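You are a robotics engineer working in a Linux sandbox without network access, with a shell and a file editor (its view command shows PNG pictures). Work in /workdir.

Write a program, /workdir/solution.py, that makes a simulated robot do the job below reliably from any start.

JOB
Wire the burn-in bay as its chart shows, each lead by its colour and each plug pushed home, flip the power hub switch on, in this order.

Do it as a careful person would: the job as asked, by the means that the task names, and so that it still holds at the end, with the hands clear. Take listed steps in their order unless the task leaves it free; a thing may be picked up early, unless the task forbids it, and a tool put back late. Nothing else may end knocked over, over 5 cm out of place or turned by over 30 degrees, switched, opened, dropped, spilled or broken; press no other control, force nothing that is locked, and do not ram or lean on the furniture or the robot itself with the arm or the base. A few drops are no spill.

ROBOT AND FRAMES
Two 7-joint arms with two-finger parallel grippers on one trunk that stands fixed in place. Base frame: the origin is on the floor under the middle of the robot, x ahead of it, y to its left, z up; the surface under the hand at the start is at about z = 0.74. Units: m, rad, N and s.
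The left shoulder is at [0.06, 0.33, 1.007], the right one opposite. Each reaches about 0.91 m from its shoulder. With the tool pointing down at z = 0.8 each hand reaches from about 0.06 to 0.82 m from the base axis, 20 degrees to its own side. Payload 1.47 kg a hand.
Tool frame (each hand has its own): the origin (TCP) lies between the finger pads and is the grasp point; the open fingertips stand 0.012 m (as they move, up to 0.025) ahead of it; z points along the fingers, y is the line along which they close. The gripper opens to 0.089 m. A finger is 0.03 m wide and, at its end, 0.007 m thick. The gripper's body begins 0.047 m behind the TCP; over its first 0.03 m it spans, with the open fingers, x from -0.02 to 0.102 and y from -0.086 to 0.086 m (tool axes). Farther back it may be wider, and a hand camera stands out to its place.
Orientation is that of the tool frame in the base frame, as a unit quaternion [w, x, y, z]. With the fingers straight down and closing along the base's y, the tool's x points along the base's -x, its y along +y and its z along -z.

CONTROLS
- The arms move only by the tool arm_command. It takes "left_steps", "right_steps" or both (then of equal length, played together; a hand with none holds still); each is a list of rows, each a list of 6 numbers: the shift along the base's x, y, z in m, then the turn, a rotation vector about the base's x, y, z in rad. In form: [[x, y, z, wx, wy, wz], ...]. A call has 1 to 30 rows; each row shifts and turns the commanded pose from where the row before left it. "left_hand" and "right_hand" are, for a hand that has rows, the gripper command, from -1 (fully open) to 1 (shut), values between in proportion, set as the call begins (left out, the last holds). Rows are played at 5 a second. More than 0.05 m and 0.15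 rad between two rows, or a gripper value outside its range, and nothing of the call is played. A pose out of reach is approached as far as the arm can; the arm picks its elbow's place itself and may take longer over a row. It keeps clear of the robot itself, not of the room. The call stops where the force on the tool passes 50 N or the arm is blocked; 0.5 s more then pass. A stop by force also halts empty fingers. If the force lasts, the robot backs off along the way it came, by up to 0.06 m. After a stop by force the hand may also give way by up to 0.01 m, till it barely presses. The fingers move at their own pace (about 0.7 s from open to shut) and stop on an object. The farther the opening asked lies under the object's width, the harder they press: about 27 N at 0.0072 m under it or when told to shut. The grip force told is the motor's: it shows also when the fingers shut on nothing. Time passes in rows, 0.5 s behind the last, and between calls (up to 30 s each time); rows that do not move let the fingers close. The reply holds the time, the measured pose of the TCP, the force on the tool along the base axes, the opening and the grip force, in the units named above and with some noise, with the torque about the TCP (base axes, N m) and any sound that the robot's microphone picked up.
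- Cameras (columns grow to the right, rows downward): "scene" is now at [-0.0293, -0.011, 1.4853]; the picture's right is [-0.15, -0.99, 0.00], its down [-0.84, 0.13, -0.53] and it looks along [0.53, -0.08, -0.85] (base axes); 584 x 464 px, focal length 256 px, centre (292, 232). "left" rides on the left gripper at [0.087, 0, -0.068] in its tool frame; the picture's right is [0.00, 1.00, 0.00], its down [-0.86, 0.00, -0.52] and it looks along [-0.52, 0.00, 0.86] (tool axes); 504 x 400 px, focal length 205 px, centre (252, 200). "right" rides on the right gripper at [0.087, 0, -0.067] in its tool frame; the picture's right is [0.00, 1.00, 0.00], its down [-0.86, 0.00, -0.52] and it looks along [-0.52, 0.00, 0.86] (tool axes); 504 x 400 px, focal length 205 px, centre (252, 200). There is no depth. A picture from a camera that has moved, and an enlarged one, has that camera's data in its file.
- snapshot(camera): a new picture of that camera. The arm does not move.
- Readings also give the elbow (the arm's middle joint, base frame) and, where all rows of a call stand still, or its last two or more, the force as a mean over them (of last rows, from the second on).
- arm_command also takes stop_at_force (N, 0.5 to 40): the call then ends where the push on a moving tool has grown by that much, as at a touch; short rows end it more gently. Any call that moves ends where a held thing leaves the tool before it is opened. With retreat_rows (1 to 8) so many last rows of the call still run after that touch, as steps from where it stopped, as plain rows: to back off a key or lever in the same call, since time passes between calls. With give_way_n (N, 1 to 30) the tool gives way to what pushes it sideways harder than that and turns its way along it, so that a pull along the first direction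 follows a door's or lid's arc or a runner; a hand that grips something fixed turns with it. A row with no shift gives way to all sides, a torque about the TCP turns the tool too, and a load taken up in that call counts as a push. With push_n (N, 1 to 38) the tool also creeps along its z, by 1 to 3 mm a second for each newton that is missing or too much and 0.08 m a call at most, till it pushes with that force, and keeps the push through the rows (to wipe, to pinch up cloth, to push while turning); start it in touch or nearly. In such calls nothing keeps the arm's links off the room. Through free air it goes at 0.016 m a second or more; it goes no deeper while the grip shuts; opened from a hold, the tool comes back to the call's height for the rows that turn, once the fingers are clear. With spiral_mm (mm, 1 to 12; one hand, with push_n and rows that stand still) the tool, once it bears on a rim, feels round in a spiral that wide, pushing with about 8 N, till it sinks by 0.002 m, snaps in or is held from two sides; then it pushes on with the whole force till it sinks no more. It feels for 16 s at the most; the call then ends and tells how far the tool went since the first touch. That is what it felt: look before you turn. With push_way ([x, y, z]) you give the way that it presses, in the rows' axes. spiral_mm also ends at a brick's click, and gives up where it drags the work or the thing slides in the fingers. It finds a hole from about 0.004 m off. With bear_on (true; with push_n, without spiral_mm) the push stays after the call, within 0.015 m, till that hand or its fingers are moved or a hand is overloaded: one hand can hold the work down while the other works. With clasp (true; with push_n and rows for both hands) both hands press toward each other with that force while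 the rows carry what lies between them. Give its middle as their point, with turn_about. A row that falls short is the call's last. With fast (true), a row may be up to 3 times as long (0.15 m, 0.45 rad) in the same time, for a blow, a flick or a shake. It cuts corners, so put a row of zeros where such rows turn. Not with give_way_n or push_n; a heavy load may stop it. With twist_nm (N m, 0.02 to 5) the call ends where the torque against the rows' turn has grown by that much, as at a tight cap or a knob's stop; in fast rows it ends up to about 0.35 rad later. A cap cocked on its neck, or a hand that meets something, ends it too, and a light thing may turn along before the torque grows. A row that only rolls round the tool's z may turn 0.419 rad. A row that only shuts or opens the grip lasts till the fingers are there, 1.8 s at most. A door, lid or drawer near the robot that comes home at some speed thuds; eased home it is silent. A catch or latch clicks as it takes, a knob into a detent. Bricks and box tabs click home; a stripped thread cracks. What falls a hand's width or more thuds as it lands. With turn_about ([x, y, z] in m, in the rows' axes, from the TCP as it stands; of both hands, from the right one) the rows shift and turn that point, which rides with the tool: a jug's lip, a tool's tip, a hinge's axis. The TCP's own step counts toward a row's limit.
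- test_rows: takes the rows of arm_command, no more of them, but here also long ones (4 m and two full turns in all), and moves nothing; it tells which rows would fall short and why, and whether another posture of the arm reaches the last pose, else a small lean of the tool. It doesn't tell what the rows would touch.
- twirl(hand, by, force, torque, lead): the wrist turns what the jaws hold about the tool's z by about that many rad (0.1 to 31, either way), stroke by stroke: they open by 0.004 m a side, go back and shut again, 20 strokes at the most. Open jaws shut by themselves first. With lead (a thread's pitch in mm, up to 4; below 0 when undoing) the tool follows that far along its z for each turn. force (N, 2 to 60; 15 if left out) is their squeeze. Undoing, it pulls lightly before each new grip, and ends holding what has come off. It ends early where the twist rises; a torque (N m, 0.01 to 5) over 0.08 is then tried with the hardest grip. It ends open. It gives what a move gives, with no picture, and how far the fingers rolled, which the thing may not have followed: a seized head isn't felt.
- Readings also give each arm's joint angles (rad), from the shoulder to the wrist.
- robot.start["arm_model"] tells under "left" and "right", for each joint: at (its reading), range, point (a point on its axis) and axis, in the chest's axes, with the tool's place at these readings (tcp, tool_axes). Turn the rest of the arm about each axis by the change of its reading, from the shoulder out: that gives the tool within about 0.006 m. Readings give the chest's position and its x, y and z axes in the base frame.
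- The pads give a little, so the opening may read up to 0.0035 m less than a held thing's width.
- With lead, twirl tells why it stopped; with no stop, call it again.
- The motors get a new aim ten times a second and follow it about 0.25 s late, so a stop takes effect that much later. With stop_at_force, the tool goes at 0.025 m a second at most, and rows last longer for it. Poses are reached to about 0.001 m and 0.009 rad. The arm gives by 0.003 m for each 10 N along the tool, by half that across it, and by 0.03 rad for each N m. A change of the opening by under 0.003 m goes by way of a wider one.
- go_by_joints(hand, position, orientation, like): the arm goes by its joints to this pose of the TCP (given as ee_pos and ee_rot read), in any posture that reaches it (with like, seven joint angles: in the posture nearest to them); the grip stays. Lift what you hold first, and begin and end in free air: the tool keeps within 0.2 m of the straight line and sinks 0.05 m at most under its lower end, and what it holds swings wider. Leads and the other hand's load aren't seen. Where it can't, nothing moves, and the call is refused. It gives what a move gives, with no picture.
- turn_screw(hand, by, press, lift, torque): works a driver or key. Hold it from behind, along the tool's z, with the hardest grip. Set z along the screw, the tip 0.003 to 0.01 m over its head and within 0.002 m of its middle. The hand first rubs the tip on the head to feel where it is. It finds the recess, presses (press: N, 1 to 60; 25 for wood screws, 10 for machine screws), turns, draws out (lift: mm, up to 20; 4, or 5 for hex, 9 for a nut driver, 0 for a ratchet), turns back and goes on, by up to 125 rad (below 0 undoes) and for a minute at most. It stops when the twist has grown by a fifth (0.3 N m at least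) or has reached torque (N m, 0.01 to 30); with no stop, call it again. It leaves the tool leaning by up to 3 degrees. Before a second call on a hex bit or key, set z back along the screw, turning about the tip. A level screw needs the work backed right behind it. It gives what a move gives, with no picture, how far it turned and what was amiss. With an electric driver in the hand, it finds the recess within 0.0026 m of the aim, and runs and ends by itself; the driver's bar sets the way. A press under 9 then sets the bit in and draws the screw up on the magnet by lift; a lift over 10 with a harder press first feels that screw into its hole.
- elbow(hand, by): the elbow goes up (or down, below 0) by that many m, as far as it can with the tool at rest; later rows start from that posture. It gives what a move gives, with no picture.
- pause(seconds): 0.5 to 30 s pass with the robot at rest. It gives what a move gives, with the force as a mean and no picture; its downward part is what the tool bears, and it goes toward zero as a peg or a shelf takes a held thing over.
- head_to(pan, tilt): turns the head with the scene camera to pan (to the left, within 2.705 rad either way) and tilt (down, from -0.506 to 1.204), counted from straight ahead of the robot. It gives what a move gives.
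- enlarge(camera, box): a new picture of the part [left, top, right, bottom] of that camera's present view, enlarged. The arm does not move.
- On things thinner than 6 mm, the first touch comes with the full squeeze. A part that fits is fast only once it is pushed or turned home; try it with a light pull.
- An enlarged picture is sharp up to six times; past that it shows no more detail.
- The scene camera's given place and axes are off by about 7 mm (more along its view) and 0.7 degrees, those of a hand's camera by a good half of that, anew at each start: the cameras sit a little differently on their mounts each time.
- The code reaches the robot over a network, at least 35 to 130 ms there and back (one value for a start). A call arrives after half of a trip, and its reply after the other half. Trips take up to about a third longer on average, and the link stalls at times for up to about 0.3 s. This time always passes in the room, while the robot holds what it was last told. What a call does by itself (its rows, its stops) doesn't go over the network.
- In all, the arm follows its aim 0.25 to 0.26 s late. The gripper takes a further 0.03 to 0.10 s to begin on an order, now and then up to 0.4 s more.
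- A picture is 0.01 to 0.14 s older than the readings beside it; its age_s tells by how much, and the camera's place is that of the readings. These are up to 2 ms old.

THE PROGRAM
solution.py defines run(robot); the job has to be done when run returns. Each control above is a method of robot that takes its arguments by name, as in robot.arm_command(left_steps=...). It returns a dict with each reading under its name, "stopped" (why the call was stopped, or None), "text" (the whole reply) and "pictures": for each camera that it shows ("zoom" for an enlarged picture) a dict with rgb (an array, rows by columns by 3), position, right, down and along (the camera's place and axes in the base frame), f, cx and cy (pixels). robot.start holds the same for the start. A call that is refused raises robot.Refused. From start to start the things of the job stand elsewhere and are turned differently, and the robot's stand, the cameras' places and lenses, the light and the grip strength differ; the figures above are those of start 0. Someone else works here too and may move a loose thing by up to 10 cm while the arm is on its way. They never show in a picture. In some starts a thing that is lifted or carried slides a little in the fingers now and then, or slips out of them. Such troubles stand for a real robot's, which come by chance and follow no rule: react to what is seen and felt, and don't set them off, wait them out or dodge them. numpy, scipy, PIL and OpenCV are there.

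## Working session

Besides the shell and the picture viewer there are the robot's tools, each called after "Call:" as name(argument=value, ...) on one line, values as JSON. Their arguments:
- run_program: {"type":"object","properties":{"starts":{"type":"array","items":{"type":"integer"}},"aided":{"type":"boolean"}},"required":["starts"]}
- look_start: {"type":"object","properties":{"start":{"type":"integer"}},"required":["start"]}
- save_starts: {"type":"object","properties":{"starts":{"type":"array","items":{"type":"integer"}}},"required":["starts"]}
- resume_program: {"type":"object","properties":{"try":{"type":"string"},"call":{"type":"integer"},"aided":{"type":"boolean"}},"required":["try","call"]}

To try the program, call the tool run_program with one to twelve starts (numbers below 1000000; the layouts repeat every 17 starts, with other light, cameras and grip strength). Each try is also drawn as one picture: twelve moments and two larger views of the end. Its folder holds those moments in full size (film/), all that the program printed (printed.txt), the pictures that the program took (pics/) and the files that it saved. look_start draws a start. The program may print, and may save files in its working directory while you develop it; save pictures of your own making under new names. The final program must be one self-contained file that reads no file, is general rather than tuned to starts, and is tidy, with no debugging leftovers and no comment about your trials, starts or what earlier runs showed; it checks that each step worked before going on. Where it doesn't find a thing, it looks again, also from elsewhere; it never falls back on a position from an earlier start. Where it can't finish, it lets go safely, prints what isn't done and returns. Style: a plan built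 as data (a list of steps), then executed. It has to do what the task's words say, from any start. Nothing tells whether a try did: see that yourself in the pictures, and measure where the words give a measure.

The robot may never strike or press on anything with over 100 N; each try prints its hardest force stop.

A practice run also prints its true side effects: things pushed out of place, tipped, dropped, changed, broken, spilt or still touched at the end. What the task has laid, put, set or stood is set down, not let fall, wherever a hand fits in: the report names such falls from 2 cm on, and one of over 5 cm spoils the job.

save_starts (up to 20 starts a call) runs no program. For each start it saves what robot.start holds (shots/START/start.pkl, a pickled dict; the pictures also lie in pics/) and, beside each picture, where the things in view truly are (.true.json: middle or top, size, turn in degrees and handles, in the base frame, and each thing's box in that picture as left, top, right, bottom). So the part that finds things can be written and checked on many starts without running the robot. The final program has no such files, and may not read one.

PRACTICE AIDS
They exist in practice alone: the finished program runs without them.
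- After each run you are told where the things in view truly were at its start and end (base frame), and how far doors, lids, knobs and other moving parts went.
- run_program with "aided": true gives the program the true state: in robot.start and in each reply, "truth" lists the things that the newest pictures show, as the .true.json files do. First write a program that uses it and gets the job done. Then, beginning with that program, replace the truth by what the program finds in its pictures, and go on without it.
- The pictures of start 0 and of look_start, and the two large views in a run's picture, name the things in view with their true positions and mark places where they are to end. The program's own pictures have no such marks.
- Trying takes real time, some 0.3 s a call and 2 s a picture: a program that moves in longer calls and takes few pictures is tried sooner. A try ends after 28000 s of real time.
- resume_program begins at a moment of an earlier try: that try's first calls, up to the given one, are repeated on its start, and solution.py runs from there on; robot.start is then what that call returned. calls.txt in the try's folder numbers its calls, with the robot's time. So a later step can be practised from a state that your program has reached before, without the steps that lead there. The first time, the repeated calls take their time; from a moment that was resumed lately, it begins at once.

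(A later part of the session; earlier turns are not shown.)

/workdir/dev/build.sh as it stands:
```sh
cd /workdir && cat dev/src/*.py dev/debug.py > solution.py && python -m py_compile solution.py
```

Call:
run_program(starts=[12,29,46,63,80,148,165,182,216,233,250,267], aided=true)

```text
start 12: the program ran to its end; ended at 193 s after 101 calls; force stops 0; side effects: none; picture: runs/036_start12/film.png
truly, at the start (base frame, m): purple usb lead middle [0.532, 0.099, 0.742]; purple plug middle [0.468, 0.027, 0.745], turned 150.0 degrees; purple plug middle [0.503, 0.007, 0.744], turned 150.0 degrees; yellow network lead middle [0.426, 0.037, 0.743]; yellow plug middle [0.449, -0.063, 0.746], turned 177.0 degrees; yellow plug middle [0.489, -0.065, 0.746], turned 177.0 degrees; green network lead middle [0.557, -0.367, 0.742]; green plug middle [0.538, -0.231, 0.746], turned 19.0 degrees; green plug middle [0.576, -0.218, 0.746], turned 19.0 degrees; red power lead middle [0.275, 0.161, 0.742]; red plug middle [0.295, 0.027, 0.746], turned -163.0 degrees; red plug middle [0.333, 0.038, 0.746], turned -163.0 degrees; orange power lead middle [0.378, -0.167, 0.743]; orange plug middle [0.296, -0.085, 0.746], turned 35.0 degrees; orange plug middle [0.329, -0.062, 0.746], turned 35.0 degrees; power hub switch middle [0.647, -0.172, 0.813], slid to 0.0 (shut 0.0, open 0.016)
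truly, at the end (base frame, m): purple usb lead middle [0.501, 0.211, 0.761]; purple plug middle [0.581, 0.151, 0.778], turned -90.0 degrees; purple plug middle [0.58, 0.212, 0.779], turned -90.0 degrees; yellow network lead middle [0.426, 0.037, 0.743]; yellow plug middle [0.449, -0.063, 0.746], turned 177.0 degrees; yellow plug middle [0.489, -0.065, 0.746], turned 177.0 degrees; green network lead middle [0.557, -0.367, 0.742]; green plug middle [0.538, -0.231, 0.746], turned 19.0 degrees; green plug middle [0.576, -0.218, 0.746], turned 19.0 degrees; red power lead middle [0.275, 0.161, 0.742]; red plug middle [0.295, 0.027, 0.746], turned -163.0 degrees; red plug middle [0.333, 0.038, 0.746], turned -163.0 degrees; orange power lead middle [0.378, -0.167, 0.743]; orange plug middle [0.296, -0.085, 0.746], turned 35.0 degrees; orange plug middle [0.329, -0.062, 0.746], turned 35.0 degrees; power hub switch middle [0.647, -0.172, 0.813], slid to 0.0 (shut 0.0, open 0.016)
truly, parts that move: power hub switch slides from 0 (shut) to 16 (open) mm: 0 at the start, 0 to 0 on the way, 0 at the end
The bay is wired and the power hub is on.

start 29: the program ran to its end; ended at 190 s after 101 calls; force stops 0; side effects: none; picture: runs/036_start29/film.png
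truly, at the start (base frame, m): purple usb lead middle [0.532, 0.099, 0.742]; purple plug middle [0.468, 0.027, 0.745], turned 150.0 degrees; purple plug middle [0.503, 0.007, 0.744], turned 150.0 degrees; yellow network lead middle [0.426, 0.037, 0.743]; yellow plug middle [0.449, -0.063, 0.746], turned 177.0 degrees; yellow plug middle [0.489, -0.065, 0.746], turned 177.0 degrees; green network lead middle [0.557, -0.367, 0.742]; green plug middle [0.538, -0.231, 0.746], turned 19.0 degrees; green plug middle [0.576, -0.218, 0.746], turned 19.0 degrees; red power lead middle [0.275, 0.161, 0.742]; red plug middle [0.295, 0.027, 0.746], turned -163.0 degrees; red plug middle [0.333, 0.038, 0.746], turned -163.0 degrees; orange power lead middle [0.378, -0.167, 0.743]; orange plug middle [0.296, -0.085, 0.746], turned 35.0 degrees; orange plug middle [0.329, -0.062, 0.746], turned 35.0 degrees; power hub switch middle [0.647, -0.172, 0.813], slid to 0.0 (shut 0.0, open 0.016)
truly, at the end (base frame, m): purple usb lead middle [0.502, 0.212, 0.762]; purple plug middle [0.58, 0.151, 0.779], turned -90.0 degrees; purple plug middle [0.58, 0.212, 0.778], turned -90.0 degrees; yellow network lead middle [0.426, 0.037, 0.743]; yellow plug middle [0.449, -0.063, 0.746], turned 177.0 degrees; yellow plug middle [0.489, -0.065, 0.746], turned 177.0 degrees; green network lead middle [0.557, -0.367, 0.742]; green plug middle [0.538, -0.231, 0.746], turned 19.0 degrees; green plug middle [0.576, -0.218, 0.746], turned 19.0 degrees; red power lead middle [0.275, 0.161, 0.742]; red plug middle [0.295, 0.027, 0.746], turned -163.0 degrees; red plug middle [0.333, 0.038, 0.746], turned -163.0 degrees; orange power lead middle [0.378, -0.167, 0.743]; orange plug middle [0.296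, -0.085, 0.746], turned 35.0 degrees; orange plug middle [0.329, -0.062, 0.746], turned 35.0 degrees; power hub switch middle [0.647, -0.172, 0.813], slid to 0.0 (shut 0.0, open 0.016)
truly, parts that move: power hub switch slides from 0 (shut) to 16 (open) mm: 0 at the start, 0 to 0 on the way, 0 at the end
The bay is wired and the power hub is on.

start 46: the program ran to its end; ended at 196 s after 101 calls; force stops 0; side effects: none; picture: runs/036_start46/film.png
truly, at the start (base frame, m): purple usb lead middle [0.532, 0.099, 0.742]; purple plug middle [0.468, 0.027, 0.745], turned 150.0 degrees; purple plug middle [0.503, 0.007, 0.744], turned 150.0 degrees; yellow network lead middle [0.426, 0.037, 0.743]; yellow plug middle [0.449, -0.063, 0.746], turned 177.0 degrees; yellow plug middle [0.489, -0.065, 0.746], turned 177.0 degrees; green network lead middle [0.557, -0.367, 0.742]; green plug middle [0.538, -0.231, 0.746], turned 19.0 degrees; green plug middle [0.576, -0.218, 0.746], turned 19.0 degrees; red power lead middle [0.275, 0.161, 0.742]; red plug middle [0.295, 0.027, 0.746], turned -163.0 degrees; red plug middle [0.333, 0.038, 0.746], turned -163.0 degrees; orange power lead middle [0.378, -0.167, 0.743]; orange plug middle [0.296, -0.085, 0.746], turned 35.0 degrees; orange plug middle [0.329, -0.062, 0.746], turned 35.0 degrees; power hub switch middle [0.647, -0.172, 0.813], slid to 0.0 (shut 0.0, open 0.016)
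truly, at the end (base frame, m): purple usb lead middle [0.507, 0.216, 0.761]; purple plug middle [0.581, 0.151, 0.778], turned -90.0 degrees; purple plug middle [0.58, 0.212, 0.779], turned -90.0 degrees; yellow network lead middle [0.426, 0.037, 0.743]; yellow plug middle [0.449, -0.063, 0.746], turned 177.0 degrees; yellow plug middle [0.489, -0.065, 0.746], turned 177.0 degrees; green network lead middle [0.557, -0.367, 0.742]; green plug middle [0.538, -0.231, 0.746], turned 19.0 degrees; green plug middle [0.576, -0.218, 0.746], turned 19.0 degrees; red power lead middle [0.275, 0.161, 0.742]; red plug middle [0.295, 0.027, 0.746], turned -163.0 degrees; red plug middle [0.333, 0.038, 0.746], turned -163.0 degrees; orange power lead middle [0.378, -0.167, 0.743]; orange plug middle [0.296, -0.085, 0.746], turned 35.0 degrees; orange plug middle [0.329, -0.062, 0.746], turned 35.0 degrees; power hub switch middle [0.647, -0.172, 0.813], slid to 0.0 (shut 0.0, open 0.016)
truly, parts that move: power hub switch slides from 0 (shut) to 16 (open) mm: 0 at the start, 0 to 0 on the way, 0 at the end
The bay is wired and the power hub is on.

start 63: the program ran to its end; ended at 202 s after 104 calls; force stops 0; side effects: none; picture: runs/036_start63/film.png
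truly, at the start (base frame, m): purple usb lead middle [0.532, 0.099, 0.742]; purple plug middle [0.468, 0.027, 0.745], turned 150.0 degrees; purple plug middle [0.503, 0.007, 0.744], turned 150.0 degrees; yellow network lead middle [0.426, 0.037, 0.743]; yellow plug middle [0.449, -0.063, 0.746], turned 177.0 degrees; yellow plug middle [0.489, -0.065, 0.746], turned 177.0 degrees; green network lead middle [0.557, -0.367, 0.742]; green plug middle [0.538, -0.231, 0.746], turned 19.0 degrees; green plug middle [0.576, -0.218, 0.746], turned 19.0 degrees; red power lead middle [0.275, 0.161, 0.742]; red plug middle [0.295, 0.027, 0.746], turned -163.0 degrees; red plug middle [0.333, 0.038, 0.746], turned -163.0 degrees; orange power lead middle [0.378, -0.167, 0.743]; orange plug middle [0.296, -0.085, 0.746], turned 35.0 degrees; orange plug middle [0.329, -0.062, 0.746], turned 35.0 degrees; power hub switch middle [0.647, -0.172, 0.813], slid to 0.0 (shut 0.0, open 0.016)
truly, at the end (base frame, m): purple usb lead middle [0.558, 0.187, 0.765]; purple plug middle [0.58, 0.151, 0.779], turned -90.0 degrees; purple plug middle [0.58, 0.212, 0.779], turned -90.0 degrees; yellow network lead middle [0.426, 0.037, 0.743]; yellow plug middle [0.449, -0.063, 0.746], turned 177.0 degrees; yellow plug middle [0.489, -0.065, 0.746], turned 177.0 degrees; green network lead middle [0.557, -0.367, 0.742]; green plug middle [0.538, -0.231, 0.746], turned 19.0 degrees; green plug middle [0.576, -0.218, 0.746], turned 19.0 degrees; red power lead middle [0.275, 0.161, 0.742]; red plug middle [0.295, 0.027, 0.746], turned -163.0 degrees; red plug middle [0.333, 0.038, 0.746], turned -163.0 degrees; orange power lead middle [0.378, -0.167, 0.743]; orange plug middle [0.296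, -0.085, 0.746], turned 35.0 degrees; orange plug middle [0.329, -0.062, 0.746], turned 35.0 degrees; power hub switch middle [0.647, -0.172, 0.813], slid to 0.0 (shut 0.0, open 0.016)
truly, parts that move: power hub switch slides from 0 (shut) to 16 (open) mm: 0 at the start, 0 to 0 on the way, 0 at the end
The bay is wired and the power hub is on.

start 80: the program ran to its end; ended at 193 s after 104 calls; force stops 0; side effects: none; picture: runs/036_start80/film.png
truly, at the start (base frame, m): purple usb lead middle [0.532, 0.099, 0.742]; purple plug middle [0.468, 0.027, 0.745], turned 150.0 degrees; purple plug middle [0.503, 0.007, 0.744], turned 150.0 degrees; yellow network lead middle [0.426, 0.037, 0.743]; yellow plug middle [0.449, -0.063, 0.746], turned 177.0 degrees; yellow plug middle [0.489, -0.065, 0.746], turned 177.0 degrees; green network lead middle [0.557, -0.367, 0.742]; green plug middle [0.538, -0.231, 0.746], turned 19.0 degrees; green plug middle [0.576, -0.218, 0.746], turned 19.0 degrees; red power lead middle [0.275, 0.161, 0.742]; red plug middle [0.295, 0.027, 0.746], turned -163.0 degrees; red plug middle [0.333, 0.038, 0.746], turned -163.0 degrees; orange power lead middle [0.378, -0.167, 0.743]; orange plug middle [0.296, -0.085, 0.746], turned 35.0 degrees; orange plug middle [0.329, -0.062, 0.746], turned 35.0 degrees; power hub switch middle [0.647, -0.172, 0.813], slid to 0.0 (shut 0.0, open 0.016)
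truly, at the end (base frame, m): purple usb lead middle [0.501, 0.211, 0.761]; purple plug middle [0.581, 0.151, 0.778], turned -90.0 degrees; purple plug middle [0.58, 0.212, 0.779], turned -90.0 degrees; yellow network lead middle [0.426, 0.037, 0.743]; yellow plug middle [0.449, -0.063, 0.746], turned 177.0 degrees; yellow plug middle [0.489, -0.065, 0.746], turned 177.0 degrees; green network lead middle [0.557, -0.367, 0.742]; green plug middle [0.538, -0.231, 0.746], turned 19.0 degrees; green plug middle [0.576, -0.218, 0.746], turned 19.0 degrees; red power lead middle [0.275, 0.161, 0.742]; red plug middle [0.295, 0.027, 0.746], turned -163.0 degrees; red plug middle [0.333, 0.038, 0.746], turned -163.0 degrees; orange power lead middle [0.378, -0.167, 0.743]; orange plug middle [0.296, -0.085, 0.746], turned 35.0 degrees; orange plug middle [0.329, -0.062, 0.746], turned 35.0 degrees; power hub switch middle [0.647, -0.172, 0.813], slid to 0.0 (shut 0.0, open 0.016)
truly, parts that move: power hub switch slides from 0 (shut) to 16 (open) mm: 0 at the start, 0 to 0 on the way, 0 at the end
The bay is wired and the power hub is on.

start 148: the program ran to its end; ended at 196 s after 101 calls; force stops 0; side effects: none; picture: runs/036_start148/film.png
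truly, at the start (base frame, m): purple usb lead middle [0.532, 0.099, 0.742]; purple plug middle [0.468, 0.027, 0.745], turned 150.0 degrees; purple plug middle [0.503, 0.007, 0.744], turned 150.0 degrees; yellow network lead middle [0.426, 0.037, 0.743]; yellow plug middle [0.449, -0.063, 0.746], turned 177.0 degrees; yellow plug middle [0.489, -0.065, 0.746], turned 177.0 degrees; green network lead middle [0.557, -0.367, 0.742]; green plug middle [0.538, -0.231, 0.746], turned 19.0 degrees; green plug middle [0.576, -0.218, 0.746], turned 19.0 degrees; red power lead middle [0.275, 0.161, 0.742]; red plug middle [0.295, 0.027, 0.746], turned -163.0 degrees; red plug middle [0.333, 0.038, 0.746], turned -163.0 degrees; orange power lead middle [0.378, -0.167, 0.743]; orange plug middle [0.296, -0.085, 0.746], turned 35.0 degrees; orange plug middle [0.329, -0.062, 0.746], turned 35.0 degrees; power hub switch middle [0.647, -0.172, 0.813], slid to 0.0 (shut 0.0, open 0.016)
truly, at the end (base frame, m): purple usb lead middle [0.499, 0.208, 0.761]; purple plug middle [0.58, 0.151, 0.779], turned -90.0 degrees; purple plug middle [0.58, 0.212, 0.778], turned -90.0 degrees; yellow network lead middle [0.426, 0.037, 0.743]; yellow plug middle [0.449, -0.063, 0.746], turned 177.0 degrees; yellow plug middle [0.489, -0.065, 0.746], turned 177.0 degrees; green network lead middle [0.557, -0.367, 0.742]; green plug middle [0.538, -0.231, 0.746], turned 19.0 degrees; green plug middle [0.576, -0.218, 0.746], turned 19.0 degrees; red power lead middle [0.275, 0.161, 0.742]; red plug middle [0.295, 0.027, 0.746], turned -163.0 degrees; red plug middle [0.333, 0.038, 0.746], turned -163.0 degrees; orange power lead middle [0.378, -0.167, 0.743]; orange plug middle [0.296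, -0.085, 0.746], turned 35.0 degrees; orange plug middle [0.329, -0.062, 0.746], turned 35.0 degrees; power hub switch middle [0.647, -0.172, 0.813], slid to 0.0 (shut 0.0, open 0.016)
truly, parts that move: power hub switch slides from 0 (shut) to 16 (open) mm: 0 at the start, 0 to 0 on the way, 0 at the end
The bay is wired and the power hub is on.

start 165: the program ran to its end; ended at 347 s after 183 calls; force stops 0; side effects: none; picture: runs/036_start165/film.png
truly, at the start (base frame, m): purple usb lead middle [0.532, 0.099, 0.742]; purple plug middle [0.468, 0.027, 0.745], turned 150.0 degrees; purple plug middle [0.503, 0.007, 0.744], turned 150.0 degrees; yellow network lead middle [0.426, 0.037, 0.743]; yellow plug middle [0.449, -0.063, 0.746], turned 177.0 degrees; yellow plug middle [0.489, -0.065, 0.746], turned 177.0 degrees; green network lead middle [0.557, -0.367, 0.742]; green plug middle [0.538, -0.231, 0.746], turned 19.0 degrees; green plug middle [0.576, -0.218, 0.746], turned 19.0 degrees; red power lead middle [0.275, 0.161, 0.742]; red plug middle [0.295, 0.027, 0.746], turned -163.0 degrees; red plug middle [0.333, 0.038, 0.746], turned -163.0 degrees; orange power lead middle [0.378, -0.167, 0.743]; orange plug middle [0.296, -0.085, 0.746], turned 35.0 degrees; orange plug middle [0.329, -0.062, 0.746], turned 35.0 degrees; power hub switch middle [0.647, -0.172, 0.813], slid to 0.0 (shut 0.0, open 0.016)
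truly, at the end (base frame, m): purple usb lead middle [0.536, 0.215, 0.783]; purple plug middle [0.58, 0.151, 0.779], turned 90.0 degrees; purple plug middle [0.58, 0.213, 0.779], turned -93.0 degrees; yellow network lead middle [0.426, 0.037, 0.743]; yellow plug middle [0.449, -0.063, 0.746], turned 177.0 degrees; yellow plug middle [0.488, -0.065, 0.746], turned 178.0 degrees; green network lead middle [0.557, -0.367, 0.742]; green plug middle [0.538, -0.231, 0.746], turned 19.0 degrees; green plug middle [0.576, -0.218, 0.746], turned 19.0 degrees; red power lead middle [0.275, 0.161, 0.742]; red plug middle [0.295, 0.027, 0.746], turned -163.0 degrees; red plug middle [0.333, 0.038, 0.746], turned -163.0 degrees; orange power lead middle [0.378, -0.167, 0.743]; orange plug middle [0.296, -0.085, 0.746], turned 35.0 degrees; orange plug middle [0.329, -0.062, 0.746], turned 35.0 degrees; power hub switch middle [0.647, -0.172, 0.813], slid to 0.0 (shut 0.0, open 0.016)
truly, parts that move: power hub switch slides from 0 (shut) to 16 (open) mm: 0 at the start, 0 to 0 on the way, 0 at the end
The bay is wired and the power hub is on.

start 182: the program ran to its end; ended at 194 s after 101 calls; force stops 0; side effects: none; picture: runs/036_start182/film.png
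truly, at the start (base frame, m): purple usb lead middle [0.532, 0.099, 0.742]; purple plug middle [0.468, 0.027, 0.745], turned 150.0 degrees; purple plug middle [0.503, 0.007, 0.744], turned 150.0 degrees; yellow network lead middle [0.426, 0.037, 0.743]; yellow plug middle [0.449, -0.063, 0.746], turned 177.0 degrees; yellow plug middle [0.489, -0.065, 0.746], turned 177.0 degrees; green network lead middle [0.557, -0.367, 0.742]; green plug middle [0.538, -0.231, 0.746], turned 19.0 degrees; green plug middle [0.576, -0.218, 0.746], turned 19.0 degrees; red power lead middle [0.275, 0.161, 0.742]; red plug middle [0.295, 0.027, 0.746], turned -163.0 degrees; red plug middle [0.333, 0.038, 0.746], turned -163.0 degrees; orange power lead middle [0.378, -0.167, 0.743]; orange plug middle [0.296, -0.085, 0.746], turned 35.0 degrees; orange plug middle [0.329, -0.062, 0.746], turned 35.0 degrees; power hub switch middle [0.647, -0.172, 0.813], slid to 0.0 (shut 0.0, open 0.016)
truly, at the end (base frame, m): purple usb lead middle [0.506, 0.216, 0.762]; purple plug middle [0.58, 0.151, 0.779], turned -90.0 degrees; purple plug middle [0.58, 0.212, 0.779], turned -90.0 degrees; yellow network lead middle [0.426, 0.037, 0.743]; yellow plug middle [0.449, -0.063, 0.746], turned 177.0 degrees; yellow plug middle [0.489, -0.065, 0.746], turned 177.0 degrees; green network lead middle [0.557, -0.367, 0.742]; green plug middle [0.538, -0.231, 0.746], turned 19.0 degrees; green plug middle [0.576, -0.218, 0.746], turned 19.0 degrees; red power lead middle [0.275, 0.161, 0.742]; red plug middle [0.295, 0.027, 0.746], turned -163.0 degrees; red plug middle [0.333, 0.038, 0.746], turned -163.0 degrees; orange power lead middle [0.378, -0.167, 0.743]; orange plug middle [0.296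, -0.085, 0.746], turned 35.0 degrees; orange plug middle [0.329, -0.062, 0.746], turned 35.0 degrees; power hub switch middle [0.647, -0.172, 0.813], slid to 0.0 (shut 0.0, open 0.016)
truly, parts that move: power hub switch slides from 0 (shut) to 16 (open) mm: 0 at the start, 0 to 0 on the way, 0 at the end
The bay is wired and the power hub is on.

start 216: the program ran to its end; ended at 204 s after 104 calls; force stops 0; side effects: none; picture: runs/036_start216/film.png
truly, at the start (base frame, m): purple usb lead middle [0.532, 0.099, 0.742]; purple plug middle [0.468, 0.027, 0.745], turned 151.0 degrees; purple plug middle [0.503, 0.008, 0.744], turned 150.0 degrees; yellow network lead middle [0.426, 0.037, 0.743]; yellow plug middle [0.449, -0.063, 0.746], turned 177.0 degrees; yellow plug middle [0.489, -0.065, 0.746], turned 177.0 degrees; green network lead middle [0.558, -0.367, 0.742]; green plug middle [0.538, -0.231, 0.746], turned 19.0 degrees; green plug middle [0.576, -0.218, 0.746], turned 19.0 degrees; red power lead middle [0.275, 0.161, 0.742]; red plug middle [0.295, 0.027, 0.746], turned -163.0 degrees; red plug middle [0.333, 0.038, 0.746], turned -163.0 degrees; orange power lead middle [0.378, -0.167, 0.743]; orange plug middle [0.296, -0.085, 0.746], turned 35.0 degrees; orange plug middle [0.329, -0.062, 0.746], turned 35.0 degrees; power hub switch middle [0.647, -0.172, 0.813], slid to 0.0 (shut 0.0, open 0.016)
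truly, at the end (base frame, m): purple usb lead middle [0.489, 0.181, 0.761]; purple plug middle [0.58, 0.151, 0.779], turned -90.0 degrees; purple plug middle [0.58, 0.212, 0.778], turned -90.0 degrees; yellow network lead middle [0.426, 0.037, 0.743]; yellow plug middle [0.449, -0.063, 0.746], turned 177.0 degrees; yellow plug middle [0.489, -0.065, 0.746], turned 177.0 degrees; green network lead middle [0.558, -0.367, 0.742]; green plug middle [0.538, -0.231, 0.746], turned 19.0 degrees; green plug middle [0.576, -0.218, 0.746], turned 19.0 degrees; red power lead middle [0.275, 0.161, 0.742]; red plug middle [0.295, 0.027, 0.746], turned -163.0 degrees; red plug middle [0.333, 0.038, 0.746], turned -163.0 degrees; orange power lead middle [0.378, -0.167, 0.743]; orange plug middle [0.296, -0.085, 0.746], turned 35.0 degrees; orange plug middle [0.329, -0.062, 0.746], turned 35.0 degrees; power hub switch middle [0.647, -0.172, 0.813], slid to 0.0 (shut 0.0, open 0.016)
truly, parts that move: power hub switch slides from 0 (shut) to 16 (open) mm: 0 at the start, 0 to 0 on the way, 0 at the end
The bay is wired and the power hub is on.

start 233: the program ran to its end; ended at 205 s after 101 calls; force stops 0; side effects: none; picture: runs/036_start233/film.png
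truly, at the start (base frame, m): purple usb lead middle [0.532, 0.099, 0.742]; purple plug middle [0.468, 0.027, 0.745], turned 150.0 degrees; purple plug middle [0.503, 0.007, 0.744], turned 150.0 degrees; yellow network lead middle [0.426, 0.037, 0.743]; yellow plug middle [0.449, -0.063, 0.746], turned 177.0 degrees; yellow plug middle [0.489, -0.065, 0.746], turned 177.0 degrees; green network lead middle [0.557, -0.367, 0.742]; green plug middle [0.538, -0.231, 0.746], turned 19.0 degrees; green plug middle [0.576, -0.218, 0.746], turned 19.0 degrees; red power lead middle [0.275, 0.161, 0.742]; red plug middle [0.295, 0.027, 0.746], turned -163.0 degrees; red plug middle [0.333, 0.038, 0.746], turned -163.0 degrees; orange power lead middle [0.378, -0.167, 0.743]; orange plug middle [0.296, -0.085, 0.746], turned 35.0 degrees; orange plug middle [0.329, -0.062, 0.746], turned 35.0 degrees; power hub switch middle [0.647, -0.172, 0.813], slid to 0.0 (shut 0.0, open 0.016)
truly, at the end (base frame, m): purple usb lead middle [0.489, 0.181, 0.761]; purple plug middle [0.58, 0.151, 0.779], turned -90.0 degrees; purple plug middle [0.581, 0.212, 0.778], turned -90.0 degrees; yellow network lead middle [0.426, 0.037, 0.743]; yellow plug middle [0.449, -0.063, 0.746], turned 177.0 degrees; yellow plug middle [0.489, -0.065, 0.746], turned 177.0 degrees; green network lead middle [0.557, -0.367, 0.742]; green plug middle [0.538, -0.231, 0.746], turned 19.0 degrees; green plug middle [0.576, -0.218, 0.746], turned 19.0 degrees; red power lead middle [0.275, 0.161, 0.742]; red plug middle [0.295, 0.027, 0.746], turned -163.0 degrees; red plug middle [0.333, 0.038, 0.746], turned -163.0 degrees; orange power lead middle [0.378, -0.167, 0.743]; orange plug middle [0.296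, -0.085, 0.746], turned 35.0 degrees; orange plug middle [0.329, -0.062, 0.746], turned 35.0 degrees; power hub switch middle [0.647, -0.172, 0.813], slid to 0.0 (shut 0.0, open 0.016)
truly, parts that move: power hub switch slides from 0 (shut) to 16 (open) mm: 0 at the start, 0 to 0 on the way, 0 at the end
The bay is wired and the power hub is on.

start 250: the program ran to its end; ended at 200 s after 101 calls; force stops 0; side effects: none; picture: runs/036_start250/film.png
truly, at the start (base frame, m): purple usb lead middle [0.532, 0.099, 0.742]; purple plug middle [0.468, 0.027, 0.745], turned 150.0 degrees; purple plug middle [0.503, 0.007, 0.744], turned 150.0 degrees; yellow network lead middle [0.426, 0.037, 0.743]; yellow plug middle [0.449, -0.063, 0.746], turned 177.0 degrees; yellow plug middle [0.489, -0.065, 0.746], turned 177.0 degrees; green network lead middle [0.557, -0.367, 0.742]; green plug middle [0.538, -0.231, 0.746], turned 19.0 degrees; green plug middle [0.576, -0.218, 0.746], turned 19.0 degrees; red power lead middle [0.275, 0.161, 0.742]; red plug middle [0.295, 0.027, 0.746], turned -163.0 degrees; red plug middle [0.333, 0.038, 0.746], turned -163.0 degrees; orange power lead middle [0.378, -0.167, 0.743]; orange plug middle [0.296, -0.085, 0.746], turned 35.0 degrees; orange plug middle [0.329, -0.062, 0.746], turned 35.0 degrees; power hub switch middle [0.647, -0.172, 0.813], slid to 0.0 (shut 0.0, open 0.016)
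truly, at the end (base frame, m): purple usb lead middle [0.489, 0.182, 0.761]; purple plug middle [0.581, 0.151, 0.778], turned -90.0 degrees; purple plug middle [0.58, 0.212, 0.778], turned -90.0 degrees; yellow network lead middle [0.426, 0.037, 0.743]; yellow plug middle [0.449, -0.063, 0.746], turned 177.0 degrees; yellow plug middle [0.489, -0.065, 0.746], turned 177.0 degrees; green network lead middle [0.557, -0.367, 0.742]; green plug middle [0.538, -0.231, 0.746], turned 19.0 degrees; green plug middle [0.576, -0.218, 0.746], turned 19.0 degrees; red power lead middle [0.275, 0.161, 0.742]; red plug middle [0.295, 0.027, 0.746], turned -163.0 degrees; red plug middle [0.333, 0.038, 0.746], turned -163.0 degrees; orange power lead middle [0.378, -0.167, 0.743]; orange plug middle [0.296, -0.085, 0.746], turned 35.0 degrees; orange plug middle [0.329, -0.062, 0.746], turned 35.0 degrees; power hub switch middle [0.647, -0.172, 0.813], slid to 0.0 (shut 0.0, open 0.016)
truly, parts that move: power hub switch slides from 0 (shut) to 16 (open) mm: 0 at the start, 0 to 0 on the way, 0 at the end
The bay is wired and the power hub is on.

start 267: the program ran to its end; ended at 197 s after 101 calls; force stops 0; side effects: none; picture: runs/036_start267/film.png
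truly, at the start (base frame, m): purple usb lead middle [0.532, 0.099, 0.742]; purple plug middle [0.468, 0.027, 0.745], turned 150.0 degrees; purple plug middle [0.503, 0.007, 0.744], turned 150.0 degrees; yellow network lead middle [0.426, 0.037, 0.743]; yellow plug middle [0.449, -0.063, 0.746], turned 177.0 degrees; yellow plug middle [0.489, -0.065, 0.746], turned 177.0 degrees; green network lead middle [0.557, -0.367, 0.742]; green plug middle [0.538, -0.231, 0.746], turned 19.0 degrees; green plug middle [0.576, -0.218, 0.746], turned 19.0 degrees; red power lead middle [0.275, 0.161, 0.742]; red plug middle [0.295, 0.027, 0.746], turned -163.0 degrees; red plug middle [0.333, 0.038, 0.746], turned -163.0 degrees; orange power lead middle [0.378, -0.167, 0.743]; orange plug middle [0.296, -0.085, 0.746], turned 35.0 degrees; orange plug middle [0.329, -0.062, 0.746], turned 35.0 degrees; power hub switch middle [0.647, -0.172, 0.813], slid to 0.0 (shut 0.0, open 0.016)
truly, at the end (base frame, m): purple usb lead middle [0.489, 0.181, 0.762]; purple plug middle [0.58, 0.151, 0.779], turned -90.0 degrees; purple plug middle [0.58, 0.212, 0.778], turned -90.0 degrees; yellow network lead middle [0.426, 0.037, 0.743]; yellow plug middle [0.449, -0.063, 0.746], turned 177.0 degrees; yellow plug middle [0.488, -0.065, 0.746], turned 179.0 degrees; green network lead middle [0.557, -0.367, 0.742]; green plug middle [0.538, -0.231, 0.746], turned 19.0 degrees; green plug middle [0.576, -0.218, 0.746], turned 19.0 degrees; red power lead middle [0.275, 0.161, 0.742]; red plug middle [0.295, 0.027, 0.746], turned -163.0 degrees; red plug middle [0.333, 0.038, 0.746], turned -163.0 degrees; orange power lead middle [0.378, -0.167, 0.743]; orange plug middle [0.296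, -0.085, 0.746], turned 35.0 degrees; orange plug middle [0.329, -0.062, 0.746], turned 35.0 degrees; power hub switch middle [0.647, -0.172, 0.813], slid to 0.0 (shut 0.0, open 0.016)
truly, parts that move: power hub switch slides from 0 (shut) to 16 (open) mm: 0 at the start, 0 to 0 on the way, 0 at the end
The bay is wired and the power hub is on.
```

```bash
cd /workdir; grep '\] purple\|PRINT pur\|tow\|draw out' runs/036_start165/trace.txt | cut -c1-130; awk 'length>110 && !/trace\(/{print FILENAME": "FNR}' dev/src/*.py; sh dev/build.sh; rm -rf dev/src_037; cp -r dev/src dev/src_037
```

```text
[64 119s] purple 3 [-0.099  0.176 -0.033] -120.2312 drive dock USB left 0
[90 177s] purple 3 [-0.144  0.207 -0.033] -100.2312 black computer USB left 0
[97 188s] PRINT purple lead: the fingers do not hold the plug alone, or it lies on its side
[105 202s] purple 1 [-0.14   0.22  -0.033] -120.2312 black computer USB left 1
[105 203s] tow 0.054 True [-0.109  0.268 -0.036] 48.787 right [-0.08   0.26  -0.036] 71.287
[124 231s] purple 1 [-0.099  0.204 -0.033] -105.2312 black computer USB left 0
[131 238s] PRINT purple lead: the fingers do not hold the plug alone, or it lies on its side
[138 246s] purple 1 [-0.098  0.204 -0.033] -105.2312 black computer USB left 1
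[138 246s] tow 0.138 True [-0.046  0.334 -0.036] 34.6617 left [-0.08   0.41  -0.036] 34.6617
[157 282s] purple 4 [-0.187  0.305 -0.033] -140.2312 black computer USB left 0
```

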